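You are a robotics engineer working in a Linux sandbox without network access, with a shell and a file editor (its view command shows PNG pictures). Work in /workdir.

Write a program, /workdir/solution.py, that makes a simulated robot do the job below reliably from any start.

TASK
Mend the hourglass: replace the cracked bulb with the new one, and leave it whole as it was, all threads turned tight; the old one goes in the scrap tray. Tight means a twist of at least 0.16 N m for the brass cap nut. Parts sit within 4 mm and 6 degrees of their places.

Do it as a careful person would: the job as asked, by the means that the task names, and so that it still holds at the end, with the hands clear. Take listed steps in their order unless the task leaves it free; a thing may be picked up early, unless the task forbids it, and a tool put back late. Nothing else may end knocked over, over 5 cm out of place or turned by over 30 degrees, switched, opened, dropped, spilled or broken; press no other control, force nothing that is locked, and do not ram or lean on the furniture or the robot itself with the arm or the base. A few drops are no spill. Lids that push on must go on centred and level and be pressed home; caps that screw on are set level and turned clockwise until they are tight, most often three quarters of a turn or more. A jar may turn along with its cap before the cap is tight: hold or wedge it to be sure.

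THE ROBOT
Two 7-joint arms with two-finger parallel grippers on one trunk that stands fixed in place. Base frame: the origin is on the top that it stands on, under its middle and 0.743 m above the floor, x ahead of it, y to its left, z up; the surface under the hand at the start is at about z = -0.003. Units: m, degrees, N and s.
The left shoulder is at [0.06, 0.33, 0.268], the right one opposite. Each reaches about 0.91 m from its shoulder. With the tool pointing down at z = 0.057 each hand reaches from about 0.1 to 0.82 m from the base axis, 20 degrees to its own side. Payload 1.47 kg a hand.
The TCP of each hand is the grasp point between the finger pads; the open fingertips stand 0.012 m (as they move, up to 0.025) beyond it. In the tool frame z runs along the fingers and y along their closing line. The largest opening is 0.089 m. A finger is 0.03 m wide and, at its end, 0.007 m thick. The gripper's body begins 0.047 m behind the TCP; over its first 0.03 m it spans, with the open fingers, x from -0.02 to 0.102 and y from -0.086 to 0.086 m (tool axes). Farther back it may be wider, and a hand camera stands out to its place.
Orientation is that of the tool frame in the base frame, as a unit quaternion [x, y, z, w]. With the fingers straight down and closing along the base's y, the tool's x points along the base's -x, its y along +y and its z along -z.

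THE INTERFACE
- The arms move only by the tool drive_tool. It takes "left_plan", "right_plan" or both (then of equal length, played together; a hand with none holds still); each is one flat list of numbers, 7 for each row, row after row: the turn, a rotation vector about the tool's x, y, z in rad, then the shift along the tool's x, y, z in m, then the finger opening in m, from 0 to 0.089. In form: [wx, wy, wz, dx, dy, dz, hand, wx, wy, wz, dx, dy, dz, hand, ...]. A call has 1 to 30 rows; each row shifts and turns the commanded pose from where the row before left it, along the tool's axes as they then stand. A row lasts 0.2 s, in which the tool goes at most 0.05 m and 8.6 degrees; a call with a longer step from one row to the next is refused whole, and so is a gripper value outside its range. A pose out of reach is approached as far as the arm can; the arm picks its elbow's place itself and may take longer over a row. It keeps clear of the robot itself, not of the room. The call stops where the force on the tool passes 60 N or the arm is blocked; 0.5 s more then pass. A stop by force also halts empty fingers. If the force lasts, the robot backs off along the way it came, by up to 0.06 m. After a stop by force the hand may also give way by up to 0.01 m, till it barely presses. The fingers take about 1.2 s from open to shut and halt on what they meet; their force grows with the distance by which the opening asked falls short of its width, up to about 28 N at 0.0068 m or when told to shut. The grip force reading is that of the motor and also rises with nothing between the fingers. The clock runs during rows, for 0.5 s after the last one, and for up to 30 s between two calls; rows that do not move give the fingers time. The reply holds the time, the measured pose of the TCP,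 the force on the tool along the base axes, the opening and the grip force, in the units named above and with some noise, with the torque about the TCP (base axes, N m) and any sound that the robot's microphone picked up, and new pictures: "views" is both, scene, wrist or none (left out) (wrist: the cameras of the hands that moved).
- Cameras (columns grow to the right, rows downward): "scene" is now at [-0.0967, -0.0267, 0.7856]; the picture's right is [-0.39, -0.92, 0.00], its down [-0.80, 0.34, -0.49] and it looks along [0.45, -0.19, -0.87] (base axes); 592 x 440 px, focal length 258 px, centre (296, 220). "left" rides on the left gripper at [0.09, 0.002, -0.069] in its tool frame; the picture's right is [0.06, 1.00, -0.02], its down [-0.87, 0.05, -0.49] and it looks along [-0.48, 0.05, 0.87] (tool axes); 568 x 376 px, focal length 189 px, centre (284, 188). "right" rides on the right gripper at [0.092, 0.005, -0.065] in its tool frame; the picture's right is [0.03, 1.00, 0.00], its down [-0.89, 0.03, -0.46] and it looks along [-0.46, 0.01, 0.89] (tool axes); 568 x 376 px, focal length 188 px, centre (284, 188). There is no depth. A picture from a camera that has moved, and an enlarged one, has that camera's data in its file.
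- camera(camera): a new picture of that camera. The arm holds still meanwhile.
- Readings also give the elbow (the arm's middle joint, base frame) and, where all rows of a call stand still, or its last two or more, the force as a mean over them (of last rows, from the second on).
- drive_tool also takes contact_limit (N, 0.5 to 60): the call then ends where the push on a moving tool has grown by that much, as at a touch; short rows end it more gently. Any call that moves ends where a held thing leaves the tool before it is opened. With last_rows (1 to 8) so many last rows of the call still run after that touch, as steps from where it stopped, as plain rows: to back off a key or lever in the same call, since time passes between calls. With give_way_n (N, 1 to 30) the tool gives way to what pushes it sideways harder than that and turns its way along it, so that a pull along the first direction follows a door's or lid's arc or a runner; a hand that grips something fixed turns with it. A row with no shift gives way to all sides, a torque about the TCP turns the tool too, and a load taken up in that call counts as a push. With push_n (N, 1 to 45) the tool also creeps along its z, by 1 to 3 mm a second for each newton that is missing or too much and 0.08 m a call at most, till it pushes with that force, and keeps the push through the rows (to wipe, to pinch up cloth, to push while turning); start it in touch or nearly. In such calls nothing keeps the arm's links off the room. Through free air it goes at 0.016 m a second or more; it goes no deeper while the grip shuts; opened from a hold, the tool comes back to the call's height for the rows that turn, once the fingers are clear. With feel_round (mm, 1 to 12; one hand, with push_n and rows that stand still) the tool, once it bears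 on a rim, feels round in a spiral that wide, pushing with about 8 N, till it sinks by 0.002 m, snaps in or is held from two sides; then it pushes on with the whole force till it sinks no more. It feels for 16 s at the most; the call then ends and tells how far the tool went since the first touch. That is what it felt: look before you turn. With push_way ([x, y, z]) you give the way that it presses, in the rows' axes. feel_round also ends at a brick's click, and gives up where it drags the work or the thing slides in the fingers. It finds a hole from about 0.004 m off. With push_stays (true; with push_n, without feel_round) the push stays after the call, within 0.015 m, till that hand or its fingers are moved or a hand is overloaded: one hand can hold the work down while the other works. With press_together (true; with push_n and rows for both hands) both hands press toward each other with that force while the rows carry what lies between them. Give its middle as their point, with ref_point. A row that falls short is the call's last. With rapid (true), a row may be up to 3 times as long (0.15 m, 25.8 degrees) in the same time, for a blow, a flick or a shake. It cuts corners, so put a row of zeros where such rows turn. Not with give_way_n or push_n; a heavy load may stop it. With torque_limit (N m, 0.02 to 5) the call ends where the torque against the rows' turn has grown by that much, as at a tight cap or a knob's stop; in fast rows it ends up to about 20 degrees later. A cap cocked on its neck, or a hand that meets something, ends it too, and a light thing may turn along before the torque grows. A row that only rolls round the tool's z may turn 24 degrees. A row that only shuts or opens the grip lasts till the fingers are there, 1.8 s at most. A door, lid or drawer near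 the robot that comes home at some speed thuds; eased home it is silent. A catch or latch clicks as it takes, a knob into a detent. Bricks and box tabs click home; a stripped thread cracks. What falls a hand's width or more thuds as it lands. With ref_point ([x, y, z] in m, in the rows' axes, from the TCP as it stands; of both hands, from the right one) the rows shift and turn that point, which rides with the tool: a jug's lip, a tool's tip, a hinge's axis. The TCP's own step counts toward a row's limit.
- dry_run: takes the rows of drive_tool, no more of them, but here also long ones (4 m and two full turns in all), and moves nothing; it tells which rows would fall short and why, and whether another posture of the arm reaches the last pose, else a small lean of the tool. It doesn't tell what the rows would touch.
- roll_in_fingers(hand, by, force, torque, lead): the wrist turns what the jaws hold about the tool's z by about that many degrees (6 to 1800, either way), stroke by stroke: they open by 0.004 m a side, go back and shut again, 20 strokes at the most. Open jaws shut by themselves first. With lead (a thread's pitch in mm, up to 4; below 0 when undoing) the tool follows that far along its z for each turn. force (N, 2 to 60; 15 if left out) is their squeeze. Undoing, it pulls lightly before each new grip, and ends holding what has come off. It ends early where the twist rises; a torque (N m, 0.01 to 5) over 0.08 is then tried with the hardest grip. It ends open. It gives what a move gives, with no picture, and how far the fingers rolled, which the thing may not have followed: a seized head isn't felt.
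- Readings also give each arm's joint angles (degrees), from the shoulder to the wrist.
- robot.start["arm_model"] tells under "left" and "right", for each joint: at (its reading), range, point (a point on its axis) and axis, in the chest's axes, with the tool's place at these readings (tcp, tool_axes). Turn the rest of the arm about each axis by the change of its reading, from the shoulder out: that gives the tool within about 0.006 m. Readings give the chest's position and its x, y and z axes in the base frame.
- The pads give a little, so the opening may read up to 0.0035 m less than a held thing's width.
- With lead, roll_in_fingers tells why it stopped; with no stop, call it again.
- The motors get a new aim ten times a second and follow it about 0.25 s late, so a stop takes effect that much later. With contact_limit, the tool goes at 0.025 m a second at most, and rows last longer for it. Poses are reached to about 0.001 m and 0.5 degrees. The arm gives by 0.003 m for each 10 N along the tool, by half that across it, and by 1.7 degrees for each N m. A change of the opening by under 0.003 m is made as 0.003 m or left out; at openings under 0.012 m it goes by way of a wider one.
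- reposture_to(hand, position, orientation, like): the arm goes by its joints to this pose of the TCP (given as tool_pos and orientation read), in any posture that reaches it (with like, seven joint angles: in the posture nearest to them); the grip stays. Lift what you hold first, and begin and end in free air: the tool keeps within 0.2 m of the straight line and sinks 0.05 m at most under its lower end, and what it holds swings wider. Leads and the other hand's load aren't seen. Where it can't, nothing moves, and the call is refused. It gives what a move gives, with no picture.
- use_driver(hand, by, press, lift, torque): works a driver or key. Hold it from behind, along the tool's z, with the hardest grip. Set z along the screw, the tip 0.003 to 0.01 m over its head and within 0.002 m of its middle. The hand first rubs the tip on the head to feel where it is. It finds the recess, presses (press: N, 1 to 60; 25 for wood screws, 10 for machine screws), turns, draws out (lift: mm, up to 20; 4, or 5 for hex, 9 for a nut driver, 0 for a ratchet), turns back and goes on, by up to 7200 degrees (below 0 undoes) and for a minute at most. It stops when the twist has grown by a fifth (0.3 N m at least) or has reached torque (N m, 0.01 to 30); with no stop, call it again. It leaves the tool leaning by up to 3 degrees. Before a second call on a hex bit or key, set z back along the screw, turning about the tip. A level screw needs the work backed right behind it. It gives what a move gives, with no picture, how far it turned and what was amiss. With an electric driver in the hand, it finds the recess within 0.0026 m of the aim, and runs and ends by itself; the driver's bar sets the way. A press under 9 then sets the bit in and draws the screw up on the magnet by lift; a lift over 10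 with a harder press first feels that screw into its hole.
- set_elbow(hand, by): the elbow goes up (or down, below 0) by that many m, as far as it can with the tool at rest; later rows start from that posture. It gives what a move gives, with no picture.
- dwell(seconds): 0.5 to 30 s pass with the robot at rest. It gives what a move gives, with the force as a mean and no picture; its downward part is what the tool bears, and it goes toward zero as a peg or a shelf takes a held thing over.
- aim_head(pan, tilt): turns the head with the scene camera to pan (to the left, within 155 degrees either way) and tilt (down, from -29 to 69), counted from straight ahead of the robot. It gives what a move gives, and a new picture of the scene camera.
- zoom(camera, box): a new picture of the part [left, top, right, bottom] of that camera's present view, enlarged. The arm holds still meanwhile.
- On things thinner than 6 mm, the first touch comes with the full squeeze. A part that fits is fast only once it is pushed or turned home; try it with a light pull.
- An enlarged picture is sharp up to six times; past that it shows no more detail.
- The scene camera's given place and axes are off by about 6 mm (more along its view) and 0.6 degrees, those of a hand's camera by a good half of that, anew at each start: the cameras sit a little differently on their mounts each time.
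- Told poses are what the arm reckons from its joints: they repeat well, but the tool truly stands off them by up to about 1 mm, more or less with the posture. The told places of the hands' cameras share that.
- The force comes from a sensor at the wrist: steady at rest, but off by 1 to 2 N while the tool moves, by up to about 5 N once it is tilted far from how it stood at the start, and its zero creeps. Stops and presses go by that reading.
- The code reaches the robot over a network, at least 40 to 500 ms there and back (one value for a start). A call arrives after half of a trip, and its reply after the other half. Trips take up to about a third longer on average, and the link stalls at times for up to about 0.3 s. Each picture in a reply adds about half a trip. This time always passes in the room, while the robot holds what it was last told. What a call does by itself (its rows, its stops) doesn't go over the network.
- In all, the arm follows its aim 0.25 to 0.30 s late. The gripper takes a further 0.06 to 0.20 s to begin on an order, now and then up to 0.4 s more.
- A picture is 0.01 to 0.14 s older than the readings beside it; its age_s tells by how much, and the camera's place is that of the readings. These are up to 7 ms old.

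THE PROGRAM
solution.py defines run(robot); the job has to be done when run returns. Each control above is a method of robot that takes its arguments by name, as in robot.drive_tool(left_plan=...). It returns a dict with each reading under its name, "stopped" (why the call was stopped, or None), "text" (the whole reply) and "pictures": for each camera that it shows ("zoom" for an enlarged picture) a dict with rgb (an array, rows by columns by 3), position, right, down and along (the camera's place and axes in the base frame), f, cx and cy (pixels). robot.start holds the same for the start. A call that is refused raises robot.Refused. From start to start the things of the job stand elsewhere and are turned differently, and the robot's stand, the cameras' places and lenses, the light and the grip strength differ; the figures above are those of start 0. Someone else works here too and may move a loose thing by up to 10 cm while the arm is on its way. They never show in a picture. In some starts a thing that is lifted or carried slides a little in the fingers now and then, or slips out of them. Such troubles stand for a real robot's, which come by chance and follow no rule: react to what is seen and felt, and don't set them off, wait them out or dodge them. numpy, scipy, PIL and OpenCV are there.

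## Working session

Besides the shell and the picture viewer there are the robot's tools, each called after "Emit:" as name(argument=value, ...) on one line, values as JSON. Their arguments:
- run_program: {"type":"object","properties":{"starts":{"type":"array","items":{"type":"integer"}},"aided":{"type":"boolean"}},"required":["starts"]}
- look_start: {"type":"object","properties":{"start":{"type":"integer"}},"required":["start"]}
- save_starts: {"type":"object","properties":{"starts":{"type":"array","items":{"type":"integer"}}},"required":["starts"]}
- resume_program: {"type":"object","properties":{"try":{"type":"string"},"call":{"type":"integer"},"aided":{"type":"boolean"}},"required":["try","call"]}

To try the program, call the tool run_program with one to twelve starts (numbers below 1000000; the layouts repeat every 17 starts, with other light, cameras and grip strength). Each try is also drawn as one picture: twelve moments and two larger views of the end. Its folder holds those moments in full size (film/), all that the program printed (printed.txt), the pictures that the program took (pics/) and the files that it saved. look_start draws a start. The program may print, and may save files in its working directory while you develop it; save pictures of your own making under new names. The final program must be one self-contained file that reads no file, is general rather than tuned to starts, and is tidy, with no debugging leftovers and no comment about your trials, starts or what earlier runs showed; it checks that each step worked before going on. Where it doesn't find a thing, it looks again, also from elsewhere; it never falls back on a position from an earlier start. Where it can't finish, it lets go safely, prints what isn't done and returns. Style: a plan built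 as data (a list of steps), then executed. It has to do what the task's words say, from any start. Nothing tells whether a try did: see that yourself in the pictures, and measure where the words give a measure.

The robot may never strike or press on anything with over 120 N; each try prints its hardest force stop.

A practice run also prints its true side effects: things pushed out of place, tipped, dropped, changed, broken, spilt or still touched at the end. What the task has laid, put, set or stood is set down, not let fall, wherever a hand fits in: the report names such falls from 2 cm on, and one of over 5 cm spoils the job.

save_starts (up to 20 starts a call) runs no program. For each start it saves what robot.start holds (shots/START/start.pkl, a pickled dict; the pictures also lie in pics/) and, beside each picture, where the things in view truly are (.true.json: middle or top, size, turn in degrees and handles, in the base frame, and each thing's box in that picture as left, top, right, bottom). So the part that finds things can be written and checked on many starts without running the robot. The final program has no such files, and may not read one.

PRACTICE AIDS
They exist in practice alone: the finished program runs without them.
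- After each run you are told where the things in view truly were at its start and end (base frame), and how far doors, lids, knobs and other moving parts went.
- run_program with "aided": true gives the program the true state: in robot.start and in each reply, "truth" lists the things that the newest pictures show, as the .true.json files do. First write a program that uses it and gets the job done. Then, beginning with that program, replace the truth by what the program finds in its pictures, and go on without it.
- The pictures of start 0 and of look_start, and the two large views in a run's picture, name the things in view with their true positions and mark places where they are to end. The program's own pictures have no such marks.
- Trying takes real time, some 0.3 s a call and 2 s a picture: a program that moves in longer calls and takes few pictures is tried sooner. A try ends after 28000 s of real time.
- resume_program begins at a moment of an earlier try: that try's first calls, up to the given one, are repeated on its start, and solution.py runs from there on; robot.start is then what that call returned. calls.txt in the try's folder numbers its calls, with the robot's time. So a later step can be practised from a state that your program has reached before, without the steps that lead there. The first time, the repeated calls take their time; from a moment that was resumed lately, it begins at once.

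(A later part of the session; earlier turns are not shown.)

```bash
cd /workdir && cat dev/p1_geometry.py dev/p2_shapes.py dev/p3_vision.py dev/p4_things.py
```

```text
"""Mend the hourglass: take it apart, swap the cracked bulb for the new one and rebuild it.

One arm does the work and finds each part with its hand camera by fitting the part's outline;
the other arm holds the stand down while the nuts are tightened. Lengths are in metres and angles
in degrees. The plan is the list PLAN at the end of the file.
"""
from dataclasses import dataclass
from functools import cached_property
from itertools import product

import cv2
import numpy as np
from scipy.spatial.transform import Rotation

MM = 0.001
UP = np.array([0.0, 0.0, 1.0])


class Trouble(Exception):
    """A step did not work out."""


# ---------------------------------------------------------------- geometry

def wrap(angle, period=360.0):
    return (angle + period / 2) % period - period / 2


def heading(vector):
    return np.degrees(np.arctan2(vector[..., 1], vector[..., 0]))


def toward(angle):
    """Level unit vector(s) with the given heading(s)."""
    a = np.radians(angle)
    return np.stack([np.cos(a), np.sin(a), np.zeros_like(a)], -1)


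def apart(a, b):
    """Distance as seen from above."""
    return np.linalg.norm(np.asarray(a)[..., :2] - np.asarray(b)[..., :2], axis=-1)


def at_height(point, z):
    return np.array([point[0], point[1], z])


def turned(rotvec):
    return Rotation.from_rotvec(np.radians(rotvec)).as_matrix()


def turn_of(matrix):
    return np.degrees(Rotation.from_matrix(matrix).as_rotvec())


def downward(yaw):
    """Tool axes with the fingers down and the camera's side toward the heading yaw."""
    return turned(yaw * UP) @ np.diag([1.0, -1.0, -1.0])


def grid(low, high, step, z):
    xs, ys = (np.arange(low[i], high[i] + step / 2, step) for i in (0, 1))
    return np.stack(np.meshgrid(xs, ys, [z], indexing='ij'), -1).reshape(-1, 3)


@dataclass
class Pose:
    """Where a thing is: the middle of its foot, its axes and its size against the nominal one."""
    origin: np.ndarray
    axes: np.ndarray
    scale: float = 1.0

    @property
    def yaw(self):
        return heading(self.axes[:, 0])

    @property
    def tilt(self):
        return float(np.degrees(np.arccos(np.clip(self.axes[2, 2], -1, 1))))

    def point(self, local):
        return self.origin + self.scale * np.asarray(local) @ self.axes.T

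    def shifted(self, local):
        return Pose(self.point(local), self.axes, self.scale)

    def carrying(self, local):
        return Pose(self.point(local.origin), self.axes @ local.axes, local.scale)

    def seen_from(self, frame):
        return Pose((self.origin - frame.origin) @ frame.axes, frame.axes.T @ self.axes, self.scale)

    def upright(self, height):
        return Pose(at_height(self.origin, height), turned(self.yaw * UP), self.scale)


# ---------------------------------------------------------------- shapes
# An outline is an array of edge bits. A bit is seen as an edge where one of its two faces is
# turned to the camera and the other away; a crease is also seen where both are turned to it.

POINT, TANGENT, FACE_A, FACE_B, CREASE = slice(0, 3), slice(3, 6), slice(6, 9), slice(9, 12), 12


def lathe(profile, count, creases=(), sides=()):
    """Outline of a round thing from its (radius, height) profile in mm, foot first.

    Each inner corner of the profile makes a ring of bits. Each number in sides is a place along
    the profile (1.5 is halfway from corner 1 to corner 2) that gets bits for the flanks.
    """
    profile = np.array(profile, float) * MM
    angles = np.arange(count) * 360 / count
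    out, around = toward(angles), toward(angles + 90)
    slants = np.diff(profile, axis=0)
    slants /= np.linalg.norm(slants, axis=1, keepdims=True)

    def facing(i, shift=0.0):
        return slants[i, 1] * toward(angles + shift) - slants[i, 0] * UP

    bits = [np.column_stack([r * out + z * UP, around, facing(i - 1), facing(i),
                             np.full(count, i in creases)])
            for i, (r, z) in enumerate(profile[1:-1], 1)]
    for side in sides:
        i = int(side)
        r, z = profile[i] + side % 1 * (profile[i + 1] - profile[i])
        bits.append(np.column_stack([r * out + z * UP, slants[i, 0] * out + slants[i, 1] * UP,
                                     facing(i, -180 / count), facing(i, 180 / count), np.zeros(count)]))
    return np.vstack(bits)


def wires(corners, count):
    """Outline of the straight edges through the corners (mm), seen from any side."""
    corners = np.array(corners, float) * MM
    shares = np.linspace(0.1, 0.9, count)
    return np.array([[*(a + share * (b - a)), *(b - a) / np.linalg.norm(b - a), *UP, *-UP, 1]
                     for a, b in zip(corners, corners[1:]) for share in shares])


def oblong(length, width, height, count):
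    signs = [(1, 1), (-1, 1), (-1, -1), (1, -1), (1, 1)]
    return wires([(x * length / 2, y * width / 2, height) for x, y in signs], count)


def copies(outline, places):
    return np.vstack([outline + np.pad(place, (0, 10)) for place in np.atleast_2d(places)])


POSTS = 0.052 * toward(np.array([0.0, 120.0, 240.0]))
STAND_RADIUS = 0.068
BASE_TOP, SOCKET_FLOOR, PLATE_SEAT, STUD_TOP = 0.027, 0.021, 0.159, 0.1775
PLATE_HEIGHT, KNOB_TOP, COLLAR_SEAT = 0.012, 0.032, 0.1265

NUT = lathe([(0, 0), (9.8, 0), (9.8, 10.3), (6, 14.5), (3, 16), (0, 16.5)], 40, creases=[2], sides=[1.3, 1.7])
COLLAR = lathe([(9, 0), (18, 0), (18, 11), (8.7, 11), (8.7, 0)], 40, creases=[2, 3])
PLUG = lathe([(0, 126.5), (8, 126.5), (8, 132.5), (6.8, 134.3), (0, 134.3)], 30, creases=[3])
GLASS = lathe([(0, 0), (15, 0), (23.6, 9), (26.2, 19), (25.5, 31), (20, 45), (4, 65), (20, 86), (25.5, 100),
               (26.2, 111), (23.6, 119.6), (15, 126.5)], 30, sides=[2.5, 3.5, 8.5])
SAND = lathe([(24.4, 20), (24.4, 33), (0, 33)], 30, creases=[1])
RIM = lathe([(0, 0), (68, 0), (68, 10), (66.3, 12), (0, 12)], 72, creases=[2, 3])
KNOB = lathe([(8, 18), (12, 22), (12, 29), (9.5, 32), (0, 32)], 24)
HOLE = lathe([(9, 12), (4.9, 12), (3.6, 11), (3.6, 0)], 20, creases=[1, 2])
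BASE = lathe([(0, 0), (68, 0), (68, 25), (66, 27)], 60, creases=[2])
SOCKET = lathe([(30, 26.5), (17.5, 26.5), (17.5, 21)], 30, creases=[1])
STUD = lathe([(3, 171), (3, 175.5), (1.85, 177.4), (0, 177.4)], 16, creases=[2], sides=[0.5])
LEDGE = lathe([(4, 155), (6.9, 157), (6.9, 159), (0, 159)], 24, creases=[2])
PILLAR = lathe([(5.3, 40), (5.3, 140)], 16, sides=[0.1, 0.2, 0.3, 0.7, 0.8, 0.9])


def fingertip(opening):
    """How far the fingertips stand beyond the TCP."""
    return float(np.interp(opening, [0.03, 0.04, 0.055, 0.07, 0.089], [0.0246, 0.024, 0.022, 0.0187, 0.0123]))


def finger_blocks(opening):
    """Corners of boxes, in the tool's frame, that enclose the fingers."""
    tip, inner = fingertip(opening), opening / 2
    spans = [((-0.017, 0.017), (inner - 0.001, inner + 0.009), (tip - 0.04, tip + 0.001)),
             ((-0.012, 0.012), (inner + 0.002, inner + 0.017), (tip - 0.05, tip - 0.008)),
             ((-0.017, 0.017), (inner + 0.000, inner + 0.032), (tip - 0.085, tip - 0.042))]
    return [np.array([(x, side * y, z) for x in xs for y in ys for z in zs])
            for xs, ys, zs in spans for side in (-1, 1)]


# ---------------------------------------------------------------- vision

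class View:
    """A picture with its camera. A hand camera's view also knows its tool and mounting error."""

    def __init__(self, picture, tool=None, opening=0.0, mount_error=np.zeros(6)):
        self.rgb = np.asarray(picture['rgb'])
        self.tone = np.log(self.rgb.astype(np.float32) + 25)
        self.focal = picture['f']
        self.centre = np.array([picture['cx'], picture['cy']]) - 0.5
        self.told_origin = np.array(picture['position'], float)
        told = np.column_stack([picture['right'], picture['down'], picture['along']])
        self.told_axes = turned(turn_of(told))
        self.tool = tool
        self.correct(mount_error)
        self.clear = np.zeros(self.rgb.shape[:2], np.uint8)
        self.clear[2:-2, 2:-2] = 1
        if tool is not None:
            for block in finger_blocks(opening):
                self.hide(tool.point(block))
        self.tensors = {}

    def correct(self, error):
        """Apply a mounting error: a shift along the tool's axes, a turn about the camera's."""
        self.error = np.array(error)
        self.origin = self.told_origin + (self.tool.axes @ self.error[:3] if self.tool else 0)
        self.axes = self.told_axes @ turned(self.error[3:])

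    def hide(self, corners):
        """Leave out what lies behind the convex body with these corners."""
        pixels = np.clip(self.project(corners), -20000, 20000).astype(np.int32)
        cv2.fillConvexPoly(self.clear, cv2.convexHull(pixels), 0)

    def project(self, points):
        local = (points - self.origin) @ self.axes
        return self.centre + self.focal * local[..., :2] / np.maximum(local[..., 2:], 1e-4)

    def pixel_size(self, point):
        return max((point - self.origin) @ self.axes[:, 2], 0.02) / self.focal

    def read(self, image, pixels):
        """Values of an image at the pixels, and which of the pixels are in clear view."""
        rows = np.clip(pixels[..., 1] + 0.5, 0, image.shape[0] - 1).astype(np.intp)
        columns = np.clip(pixels[..., 0] + 0.5, 0, image.shape[1] - 1).astype(np.intp)
        return image[rows, columns], self.clear[rows, columns] > 0

    @cached_property
    def tint(self):
        """How much cooler, rosier and lighter than the table's wood each pixel is."""
        red, green, blue = np.log(cv2.medianBlur(self.rgb, 5) + 4.0).transpose(2, 0, 1)
        tint = np.dstack([blue - red, (red + blue) / 2 - green, (red + green + blue) / 3])
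        wood, clear = self.read(tint, self.project(grid((0.15, -0.3), (0.42, 0.5), 0.01, 0.0)))
        return tint - np.median(wood[clear] if clear.any() else wood, axis=0)

    def shows(self, colour, points):
        """Which of the points have a tint within these bounds, and which are in clear view."""
        tint, clear = self.read(self.tint, self.project(points))
        return ((tint > colour[0]) & (tint < colour[1])).all(-1) & clear, clear

    def tensor(self, blur):
        """Products (xx, xy, yy) of the colour gradient, in units of the picture's grain."""
        blur = float(np.clip(round(blur * 2) / 2, 1.0, 5.0))
        if blur not in self.tensors:
            smooth = cv2.GaussianBlur(self.tone, (0, 0), blur)
            gx, gy = (cv2.Scharr(smooth, -1, 1 - i, i) * (blur / 32) for i in (0, 1))
            products = np.dstack([(gx * gx).sum(2), (gx * gy).sum(2), (gy * gy).sum(2)])
            grain = np.percentile(products[..., 0] + products[..., 2], 35)
            self.tensors[blur] = products / (6 * grain + 0.02 ** 2)
        return self.tensors[blur]


def edge_power(tensor, normals):
    """Squared gradient across an edge with these normals, and how like that edge it is (0 to 1)."""
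    nx, ny = normals[..., 0], normals[..., 1]
    across = np.maximum(tensor[..., 0] * nx * nx + 2 * tensor[..., 1] * nx * ny
                        + tensor[..., 2] * ny * ny, 0)
    along = np.maximum(tensor[..., 0] + tensor[..., 2] - across, 0)
    return across, across / (across + 10 * along + 1)


def trace(view, outline, pose, shifts=0.0):
    """Pixels and picture normals of an outline's bits, and which of them make an edge there."""
    points = pose.point(outline[:, POINT]) + shifts
    sight = view.origin - points
    first, second = (np.einsum('...ij,ij->...i', sight, outline[:, face] @ pose.axes.T) > 0
                     for face in (FACE_A, FACE_B))
    pixels = view.project(points)
    along = view.project(points + 1e-4 * outline[:, TANGENT] @ pose.axes.T) - pixels
    along /= np.linalg.norm(along, axis=-1, keepdims=True) + 1e-12
    shown = (first != second) | (first & (outline[:, CREASE] > 0))
    return pixels, along[..., ::-1] * [1, -1], shown


def edge_scores(views, outline, pose, origins, step):
    """For each origin, the share of the outline that the views show as edges."""
    found, seen, wanted = np.zeros((3, len(origins)))
    for view in views:
        tensor = view.tensor(0.5 * step / view.pixel_size(origins.mean(0) + outline[:, 2].mean() * UP))
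        for part in np.array_split(np.arange(len(origins)), len(origins) * len(outline) // 200000 + 1):
            pixels, normals, shown = trace(view, outline, pose, (origins[part] - pose.origin)[:, None])
            values, clear = view.read(tensor, pixels)
            found[part] += (edge_power(values, normals)[1] * (shown & clear)).sum(1)
            seen[part] += (shown & clear).sum(1)
            wanted[part] += shown.sum(1)
    return found / np.maximum(seen, 0.5 * wanted + 1e-9)


def colour_shares(views, colour, points):
    """For each row of points, the share of them that the views show in that colour."""
    matching, clear = np.sum([view.shows(colour, points) for view in views], axis=(0, -1))
    return matching / np.maximum(clear, 0.5 * len(views) * points.shape[-2])


def around(point, reach, step):
    return grid(point[:2] - reach, point[:2] + reach, step, point[2])


def search(views, outline, pose, origins, step, turns=(0.0,), sizes=(1.0,), colours=()):
    """The pose, at one of the origins, in which an outline matches best, and how well.

    Colours are pairs of a colour and the points of the thing that should show it.
    """
    best, best_score = pose, 0.0
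    for turn, size in product(turns, sizes):
        trial = Pose(pose.origin, turned(turn * UP) @ pose.axes, size * pose.scale)
        shares = np.ones(len(origins))
        for colour, points in colours:
            shares *= colour_shares(views, colour, trial.point(points) + (origins - pose.origin)[:, None])
        if not shares.any():
            continue
        likely = np.flatnonzero(shares > 0.3 * shares.max())
        scores = shares[likely] * edge_scores(views, outline, trial, origins[likely], step)
        if scores.max() > best_score:
            best, best_score = Pose(origins[likely[scores.argmax()]], trial.axes, trial.scale), scores.max()
    return best, best_score


def nearest_edges(view, outline, pose, spread):
    """The shown bits of an outline, each with the picture's edge near it, its normal and a weight."""
    pixels, normals, shown = trace(view, outline, pose)
    shown &= view.read(view.clear, pixels)[1]
    pixels, normals = pixels[shown], normals[shown]
    if not shown.any():
        return outline[shown, POINT], pixels, normals, np.zeros(0)
    offsets = np.arange(-np.ceil(2.5 * spread) - 1, np.ceil(2.5 * spread) + 1.5)
    lines = (pixels[:, None] + offsets[:, None] * normals[:, None]).astype(np.float32)
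    tensor = cv2.remap(view.tensor(max(1.0, spread / 4)), lines[..., 0], lines[..., 1], cv2.INTER_LINEAR)
    across, likeness = edge_power(tensor, normals[:, None])
    before, here, after = np.sqrt([across[:, :-2], across[:, 1:-1], across[:, 2:]])
    likeness = likeness[:, 1:-1] * ((here > before) & (here >= after))
    merit = likeness * here ** 0.3 * np.exp(-0.5 * (offsets[1:-1] / spread) ** 2)
    pick = np.arange(len(pixels)), merit.argmax(1)
    bend = np.minimum(before[pick] - 2 * here[pick] + after[pick], -1e-6)
    offset = offsets[1:-1][pick[1]] + np.clip(0.5 * (before[pick] - after[pick]) / bend, -0.5, 0.5)
    return outline[shown, POINT], pixels + offset[:, None] * normals, normals, likeness[pick]


def fit(views, outline, pose, xy=3 * MM, z=0.0, tilt=0.0, yaw=0.0, scale=0.0, mount=(0.0,) * 6,
        spread=1.2 * MM):
    """Pull an outline onto the edges in the views. Each keyword says how uncertain that is.

    Gives the pose and the share of the outline that lies on edges. With a mount uncertainty the
    views' common mounting error is fitted too.
    """
    freedom = np.array([xy, xy, z, tilt, tilt, yaw, scale, *mount])
    free = np.flatnonzero(freedom)
    first_error = views[0].error

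    def posed(steps):
        change = np.zeros(len(freedom))
        change[free] = steps * freedom[free]
        if any(mount):
            for view in views:
                view.correct(first_error + change[7:])
        return Pose(pose.origin + change[:3], turned(change[3:6]) @ pose.axes, pose.scale + change[6])

    def misses(steps):
        trial = posed(steps)
        return np.concatenate([((view.project(trial.point(bits)) - edges) * normals).sum(1) / width
                               for view, width, (bits, edges, normals, _) in zip(views, widths, matches)])

    sizes = np.array([view.pixel_size(pose.point(outline[:, POINT].mean(0))) for view in views])
    steps = np.zeros(len(free))
    for tolerance in np.geomspace(spread, 0.35 * MM, 8):
        widths = np.maximum(tolerance / sizes, 1.0)
        matches = [nearest_edges(view, outline, posed(steps), w) for view, w in zip(views, widths)]
        quality = np.concatenate([match[3] for match in matches])
        miss = misses(steps)
        slopes = np.column_stack([(misses(steps + 0.01 * e) - miss) / 0.01 for e in np.eye(len(free))])
        for _ in range(4):
            weights = quality / (1 + miss ** 2) ** 2
            move = -np.linalg.solve(slopes.T * weights @ slopes + np.eye(len(free)),
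                                    slopes.T @ (weights * miss) + steps)
            steps, miss = steps + move, miss + slopes @ move
    result = posed(steps)
    wanted = sum(trace(view, outline, result)[2].sum() for view in views)
    return result, float((quality * (np.abs(miss) < 1.5)).sum() / max(len(miss), 0.5 * wanted, 1))


# ---------------------------------------------------------------- things
# The room that a thing takes up is a set of upright cylinders: x, y, radius, bottom, top.
# A colour is a pair of bounds on the tint (see View.tint).

WOOD = (-0.15, -0.06, -0.9), (0.16, 0.06, 0.6)
WHITE = (0.2, -0.1, 0.1), (1.0, 0.35, 1.5)
STEEL = (0.4, -0.1, -0.8), (1.3, 0.35, 0.35)
GREEN = (0.25, -0.5, -1.6), (1.5, 0.1, 0.0)
TEAL = (0.7, -0.7, -1.3), (2.0, 0.0, 0.0)
PINK = (0.08, 0.04, -0.3), (0.8, 0.5, 0.7)
CORK = (-0.8, -0.25, -0.4), (-0.1, 0.25, 0.4)

WORK_AREA = (0.08, -0.6), (0.5, 0.65)
BACK_AREA = (0.44, -0.8), (0.74, 0.8)
MAST = np.array([(0.0, 0.0, 0.03, 0.0, 1.0), (0.0, 0.0, 0.06, -0.02, 0.05)])


def placed(bulk, origins, yaws):
    """A set of cylinders, stood at each of the origins with that heading."""
    yaws = np.asarray(yaws, float)[..., None]
    centres = np.asarray(origins)[..., None, :] + bulk[:, :1] * toward(yaws) + bulk[:, 1:2] * toward(yaws + 90)
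    return np.concatenate([centres[..., :2], bulk[:, 2:] + centres[..., 2:] * [0, 1, 1]], -1)


def drum(radius, top, bottom=0.0, at=(0.0, 0.0)):
    return np.array([(at[0], at[1], radius, bottom, top)])


def ball(point, radius):
    return drum(radius, point[2] + radius, point[2] - radius, point)


def gap(bodies, obstacles):
    """For each set of cylinders, the smallest gap to the obstacles."""
    a, b = bodies[..., None, :], obstacles
    level = apart(a, b) - a[..., 2] - b[:, 2]
    return np.maximum(level, np.maximum(a[..., 3] - b[:, 4], b[:, 3] - a[..., 4])).min((-1, -2))


def ring(radius, height, count=8):
    return radius * toward(np.arange(count) * 360 / count) + height * UP


@dataclass(eq=False)
class Thing:
    name: str
    outline: np.ndarray                # what is looked for from afar
    bulk: np.ndarray
    detail: np.ndarray = None          # what is fitted from close by
    turns: tuple = (0,)                # headings to try when looking for it
    sizes: tuple = (1.0,)              # sizes to try, till its size is known
    colours: tuple = ()                # pairs of a colour and the points that show it
    area: tuple = WORK_AREA            # where it may be
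    step: float = 3 * MM               # spacing of the places to try
    sure: float = 0.15                 # the least match that counts as found
    width: float = 0.0                 # what the fingers close on
    grip: float = 0.0                  # height of the fingertips over its foot when they hold it
    seat: np.ndarray = None            # its place in the stand
    mounted: bool = False
    rise: float = 0.0                  # how far a nut is screwed up from its seat
    pose: Pose = None

    @property
    def body(self):
        return placed(self.bulk * self.pose.scale, self.pose.origin, self.pose.yaw)

    @property
    def top(self):
        return self.pose.point(self.bulk[:, 4].max() * UP)

    @property
    def span(self):
        return self.width * self.pose.scale

    @property
    def grasp(self):
        """Where the TCP is when the fingers hold it."""
        return self.pose.point(self.grip * UP) + fingertip(self.span) * UP


def make_leaflet():
    face = [(0, -205, 259), (-94, -205, 0), (-94, 205, 0), (0, 205, 259), (0, -205, 259)]
    paper = np.array([(0.094 * (up - 1), y, 0.259 * up)
                      for up in (0.1, 0.35, 0.6, 0.85) for y in np.linspace(-0.18, 0.18, 6)])
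    bulk = [drum(0.028, top, at=(x, y)) for y in np.linspace(-0.19, 0.19, 11)
            for x, top in ((-0.072, 0.12), (-0.035, 0.21), (0.0, 0.265), (0.06, 0.16))]
    return Thing('leaflet', wires(face, 14), np.vstack(bulk), turns=range(-32, 33, 4), sizes=(0.95, 1, 1.05, 1.1),
                 colours=[(WHITE, paper)], area=BACK_AREA, step=0.012, sure=0.25)


def make_plant():
    pot = lathe([(0, 0), (40, 0), (48, 90), (0, 90)], 24, creases=[2], sides=[1.3, 1.7])
    return Thing('plant', pot, drum(0.125, 0.3), colours=[(TEAL, np.vstack([ring(0.025, 0.02), ring(0.03, 0.06)]))],
                 area=BACK_AREA, step=0.012, sure=0.06)


def make_tray():
    bulk = np.vstack([drum(0.078, 0.035, at=(x, 0)) for x in (-0.04, 0.04)])
    return Thing('scrap tray', oblong(178, 114, 32, 8), bulk, turns=range(0, 180, 8), sizes=(0.95, 1.05),
                 colours=[(STEEL, grid((-0.06, -0.03), (0.06, 0.03), 0.06, 0.025))], step=0.012, sure=0.25)


def make_cork_rest():
    return Thing('cork rest', oblong(80, 80, 16, 6), drum(0.055, 0.018), turns=range(0, 90, 10), sizes=(0.95, 1.05),
                 colours=[(CORK, ring(0.03, 0.016)), (WOOD, ring(0.075, 0.0))], step=0.006, sure=0.12)


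def make_stand():
    return Thing('stand', np.vstack([BASE, copies(RIM, PLATE_SEAT * UP)]), drum(STAND_RADIUS, STUD_TOP),
                 sizes=(0.94, 1, 1.06), colours=[(GREEN, ring(0.055, 0.02, 12)), (WOOD, ring(0.1, 0.0))],
                 step=0.006, sure=0.06)


def make_bulb(name, mounted):
    return Thing(name, np.vstack([GLASS, PLUG, SAND]), drum(0.027, 0.135), PLUG, sizes=(0.96, 1.04),
                 colours=[(PINK, ring(0.014, 0.02, 6)), (WOOD, ring(0.06, 0.0))], step=0.006, sure=0.07,
                 width=0.051, grip=0.097, seat=SOCKET_FLOOR * UP, mounted=mounted)


def make_collar():
    return Thing('cork collar', COLLAR, drum(0.018, 0.011), COLLAR, width=0.036, grip=0.0025,
                 seat=(SOCKET_FLOOR + COLLAR_SEAT) * UP, mounted=True)


def make_plate():
    return Thing('top plate', np.vstack([RIM, KNOB]), drum(STAND_RADIUS, KNOB_TOP),
                 np.vstack([RIM, KNOB, copies(HOLE, POSTS)]), width=0.024, grip=PLATE_HEIGHT + 0.003,
                 seat=PLATE_SEAT * UP, mounted=True)


def make_nut(name, post):
    return Thing(name, NUT, drum(0.01, 0.0165), NUT, width=0.0196, grip=0.002,
                 seat=post + (PLATE_SEAT + PLATE_HEIGHT) * UP, mounted=True)
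```

```bash
cd /workdir && cat dev/p5_arm.py
```

```text
# ---------------------------------------------------------------- arms
# A hand that points down is placed by its TCP and its twist: the heading of its camera's side,
# counted from the line that runs from the shoulder through the TCP.

ROW_SHIFT, ROW_TURN, ROW_ROLL, ROWS_IN_A_CALL = 0.04, 8.0, 23.9, 30
TWISTS = np.arange(-152.0, 153.0, 8.0)
CLEARANCE = 0.015
CEILING = 0.43
LOOKOUT = np.array([0.0, -31.0, 0.0, 113.0, 0.0, 98.0, 0.0])


class Link:
    """The robot, with its latest readings."""

    def __init__(self, robot):
        self.robot = robot
        self.readings = dict(robot.start)

    def call(self, control, **arguments):
        plain = {name: np.asarray(value).tolist() for name, value in arguments.items()}
        try:
            reply = getattr(self.robot, control)(**plain)
        except self.robot.Refused as refusal:
            raise Trouble(f'the robot refused {control} ({refusal})') from refusal
        self.readings.update(reply)
        return reply

    def scene_view(self):
        return View(self.call('aim_head', pan=0, tilt=62)['pictures']['scene'])


class Chain:
    """The joints and links of an arm."""

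    def __init__(self, model, chest):
        self.rest = np.array(model['at'])
        self.low, self.high = np.transpose(model['range']) + [[8], [-8]]
        self.pivots = np.array(model['point']) + chest
        self.spindles = np.array(model['axis']) / np.linalg.norm(model['axis'], axis=1, keepdims=True)
        self.tool = Pose(np.array(model['tcp']) + chest, turned(turn_of(np.transpose(model['tool_axes']))))

    def forward(self, joints):
        """The tool's pose, and a point on each joint's axis and its direction."""
        link, pivots, spindles = Pose(np.zeros(3), np.eye(3)), [], []
        turns = turned(self.spindles * (joints - self.rest)[:, None])
        for pivot, spindle, turn in zip(self.pivots, self.spindles, turns):
            pivots.append(link.point(pivot))
            spindles.append(link.axes @ spindle)
            link = link.carrying(Pose(pivot - turn @ pivot, turn))
        return link.carrying(self.tool), np.array(pivots), np.array(spindles)

    def solve(self, goal, joints):
        """Joint angles near the given ones that bring the tool to a pose, or None."""
        for _ in range(60):
            tool, pivots, spindles = self.forward(joints)
            miss = np.concatenate([goal.origin - tool.origin, 0.2 * np.radians(turn_of(goal.axes @ tool.axes.T))])
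            if np.linalg.norm(miss) < MM:
                return joints
            slopes = np.hstack([np.cross(spindles, tool.origin - pivots), 0.2 * spindles])
            move = np.degrees(slopes @ np.linalg.solve(slopes.T @ slopes + 1e-3 * np.eye(6), miss))
            joints = np.clip(joints + move * min(1, 20 / np.abs(move).max()), self.low, self.high)
        return None

    def body(self, joints):
        """The room that the arm takes up, from its foot to its fingers."""
        tool, (_, shoulder, upper, elbow, wrist, _, flange), spindles = self.forward(joints)
        bulge = shoulder + 0.06 * spindles[1]
        hand = [((0, 0, 0), 0.022), ((0, 0, -0.06), 0.04), ((0.08, 0, -0.08), 0.035), ((0, 0, -0.13), 0.05)]
        return np.vstack([drum(0.068, shoulder[2] + 0.05, -0.02, shoulder), drum(0.1, 0.02, -0.02, shoulder),
                          *(ball(point, 0.055) for point in np.linspace(bulge, upper, 4)), ball(elbow, 0.09),
                          *(ball(point, 0.07) for point in np.linspace(elbow, wrist, 5)[1:]), ball(flange, 0.05),
                          *(ball(tool.point(point), radius) for point, radius in hand)])


class Arm:
    def __init__(self, link, side):
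        self.link, self.side = link, side
        self.chain = Chain(link.readings['arm_model'][side], link.readings['chest position'])
        self.shoulder = self.chain.pivots[1]
        self.opening = 0.088
        self.mount_error = np.zeros(6)
        self.first_view = self.view()
        self.rest = LOOKOUT            # its posture while the other arm works
        self.load = None               # the thing in the fingers
        self.held = None               # its pose in the tool's frame

    # ---- where it is

    def reading(self, name):
        return np.array(self.link.readings[f'{self.side}_{name}'], float)

    @property
    def position(self):
        return self.reading('tool_pos')

    @property
    def tool(self):
        return Pose(self.position, Rotation.from_quat(self.reading('orientation')).as_matrix())

    @property
    def twist(self):
        return self.twist_for(self.position, self.tool.yaw)

    @property
    def body(self):
        return self.chain.body(self.reading('joint angles'))

    def azimuth(self, point):
        return heading(point - self.shoulder)

    def twist_for(self, point, yaw):
        return wrap(yaw - self.azimuth(point))

    def pose_for(self, point, twist):
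        return Pose(point, downward(self.azimuth(point) + twist))

    def reach(self, height):
        """How far from the shoulder the TCP gets at this height, pointing down."""
        return 0.076 + np.sqrt(0.63 ** 2 - (height + 0.247 - self.shoulder[2]) ** 2)

    def hand_bulk(self):
        """The room that the hand and its load take up when it points down, counted from the TCP."""
        half = (self.load.width if self.load else self.opening) / 2
        pairs = [(half + 0.003, 0.016, 0.02, -0.025), (half + 0.014, 0.022, 0.05, 0.012), (0.035, 0.032, 0.11, 0.047)]
        bulk = [drum(radius, top, bottom, (0, side * y)) for y, radius, top, bottom in pairs for side in (-1, 1)]
        bulk += [drum(0.046, 0.3, 0.06), drum(0.036, 0.115, 0.047, (0.078, 0))]
        if self.load:
            bulk.append(placed(self.load.bulk * self.held.scale, -self.held.origin[2] * UP, 0))
        return np.vstack(bulk)

    def room(self, points, twists, obstacles):
        """The gap between the hand and the obstacles at these places and twists."""
        return gap(placed(self.hand_bulk(), points, self.azimuth(points) + twists), obstacles)

    # ---- seeing

    def view(self, points=None, margin=0.0):
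        """A picture from the hand's camera, enlarged around the points if there are any."""
        if points is None:
            picture = self.link.call('camera', camera=self.side)['pictures'][self.side]
        else:
            camera = self.first_view
            camera.correct(self.mount_error)
            points = camera.tool.point((points - self.position) @ self.tool.axes)
            size = np.array(camera.clear.shape[::-1])
            pixels = np.clip(camera.project(points), 0, size)
            span = np.ptp(pixels, axis=0) + 2.4 * margin / camera.pixel_size(points.mean(0))
            half = size / 2 * np.clip((span / size).max(), 1 / 6, 1)
            middle = np.clip((pixels.min(0) + pixels.max(0)) / 2, half, size - half)
            box = np.round([*middle - half, *middle + half]).astype(int)
            picture = self.link.call('zoom', camera=self.side, box=box)['pictures']['zoom']
        return View(picture, self.tool, float(self.reading('width')), self.mount_error)

    # ---- moving

    def row(self, turn=(0, 0, 0), shift=(0, 0, 0)):
        return np.round([*np.radians(turn), *shift, self.opening], 7)

    def rows_through(self, poses):
        steps = [pose.seen_from(before) for before, pose in zip([self.tool, *poses], poses)]
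        return [self.row(turn_of(step.axes), step.origin) for step in steps]

    def play(self, rows, **options):
        """Run the rows; gives why the robot stopped short, or None."""
        for first in range(0, len(rows), ROWS_IN_A_CALL):
            plan = {f'{self.side}_plan': np.ravel(rows[first:first + ROWS_IN_A_CALL])}
            stopped = self.link.call('drive_tool', **plan, **options)['stopped']
            self.track_load()
            if stopped:
                return stopped
        return None

    def move(self, poses):
        stopped = self.play(self.rows_through(poses))
        if stopped or np.linalg.norm(self.position - poses[-1].origin) > 8 * MM:
            raise Trouble(f'the {self.side} arm fell short ({stopped or "out of reach"})')

    def line(self, goal, step=ROW_SHIFT):
        """Poses on the straight way to a pose that is turned nearly as the tool is."""
        count = int(np.linalg.norm(goal.origin - self.position) / step) + 1
        return [Pose(point, goal.axes) for point in np.linspace(self.position, goal.origin, count + 1)[1:]]

    def rise(self, height):
        if self.position[2] < height - 5 * MM:
            self.follow([(at_height(self.position, height), self.twist)])

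    def settle(self, goal):
        """Take out what is left between the tool and a pose close by."""
        for _ in range(2):
            miss = goal.seen_from(self.tool)
            if np.linalg.norm(miss.origin) > 0.3 * MM or np.linalg.norm(turn_of(miss.axes)) > 0.4:
                self.move(self.line(goal))

    def creep(self, height, limit, step):
        """Go straight up or down to a height, or till something is met; tells whether it was."""
        for _ in range(4):
            start = self.position
            rows = self.rows_through(self.line(Pose(at_height(start, height), self.tool.axes), step))
            if not self.play(rows, contact_limit=limit):
                return False
            if abs(self.position[2] - start[2]) < 1.5 * MM:
                break
        return True

    def roll(self, by, rise=0.0, rate=ROW_ROLL):
        """Rows that raise the twist by an angle while the tool rises."""
        count = max(int(np.ceil(abs(by) / rate)), 1)
        return [self.row((0, 0, -by / count), (0, 0, -rise / count))] * count

    def course(self, stops):
        """Places and twists, one for each row, that swing about the shoulder through the stops."""
        polar = [(self.azimuth(point), apart(point, self.shoulder), point[2], twist) for point, twist in stops]
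        steps = polar[:1]
        for start, end in zip(np.array(polar), np.array(polar[1:])):
            swing, out, rise, twist = end - start
            length = np.linalg.norm([np.radians(swing) * max(start[1], end[1]), out, rise])
            count = int(np.ceil(max(length / ROW_SHIFT, abs(swing) / ROW_TURN)))
            rest = swing + twist - np.clip(swing + twist, -ROW_TURN * count, ROW_TURN * count)
            arrived = end - [0, 0, 0, rest]
            steps += [*np.linspace(start, arrived, count + 1)[1:],
                      *np.linspace(arrived, end, int(np.ceil(abs(rest) / ROW_ROLL)) + 1)[1:]]
        azimuths, radii, heights, twists = np.transpose(steps[1:] or steps)
        radii = np.minimum(radii, self.reach(heights))
        return at_height(self.shoulder, 0) + radii[:, None] * toward(azimuths) + heights[:, None] * UP, twists

    def follow(self, stops):
        self.move([self.pose_for(*step) for step in zip(*self.course([(self.position, self.twist), *stops]))])

    def travel(self, goal, twist, obstacles):
        """Rise as far as needed to clear the obstacles, go across and come down to the goal."""
        start, first = self.position, self.twist
        ends = np.array([at_height(start, CEILING), at_height(goal, CEILING)])
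        needed = min(CLEARANCE, self.room(ends, np.array([first, twist]), obstacles).min() - MM)
        lowest = max(min(start[2], CEILING), goal[2])
        middle = (start + goal) / 2
        turning_places = [None, start, goal, middle, middle + [0.1, 0, 0], self.shoulder + [0.38, 0, 0]]
        best, best_room = None, 0.0
        for height, via in product(np.arange(lowest, max(lowest, CEILING) + 0.01, 0.012), turning_places):
            detour = [] if via is None else [(via, first), (via, twist)]
            across = [(at_height(point, height), roll) for point, roll in [(start, first), *detour, (goal, twist)]]
            room = self.room(*self.course(across), obstacles).min()
            if room > best_room:
                best, best_room = across, room
            if best and best_room >= needed:
                break
        if not best:
            raise Trouble('there is no clear way for the hand')
        self.follow([*best, (goal, twist)])

    def reposture(self, joints):
        tool = self.chain.forward(joints)[0]
        stopped = self.link.call('reposture_to', hand=self.side, position=tool.origin, like=joints,
                                 orientation=Rotation.from_matrix(tool.axes).as_quat())['stopped']
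        if stopped:
            raise Trouble(f'the {self.side} arm fell short ({stopped})')

    def room_on_way(self, joints, obstacles):
        """The gap between the arm and the obstacles on its way to these joint angles."""
        way = np.linspace(self.reading('joint angles'), joints, 9)[1:]
        return gap(np.array([self.chain.body(step)[3:] for step in way]), obstacles).min()

    def can_follow(self, poses):
        reply = self.link.call('dry_run', **{f'{self.side}_plan': np.ravel(self.rows_through(poses))})
        return 'fall short' not in reply['text']

    # ---- holding

    def fingers(self, opening):
        """Rows that bring the fingers to an opening."""
        self.opening = opening
        return [self.row()] * 2

    def pinches(self, thing):
        return abs(self.reading('width') - thing.span) < 2.5 * MM + 0.04 * thing.width

    def close_on(self, thing):
        self.play(self.fingers(0.0))
        if not self.pinches(thing):
            raise Trouble(f'the fingers missed the {thing.name}')

    def carry(self, thing):
        self.load, self.held, thing.mounted = thing, thing.pose.seen_from(self.tool), False

    def track_load(self):
        thing = self.load
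        if thing:
            thing.pose = self.tool.carrying(self.held)
            if self.reading('width') < 0.6 * thing.width:
                self.load = None
                raise Trouble(f'the {thing.name} slipped out of the fingers')

    def let_go(self):
        self.load = None
        if self.opening == 0.0:
            self.play(self.fingers(min(float(self.reading('width')) + 0.013, 0.088)))
```

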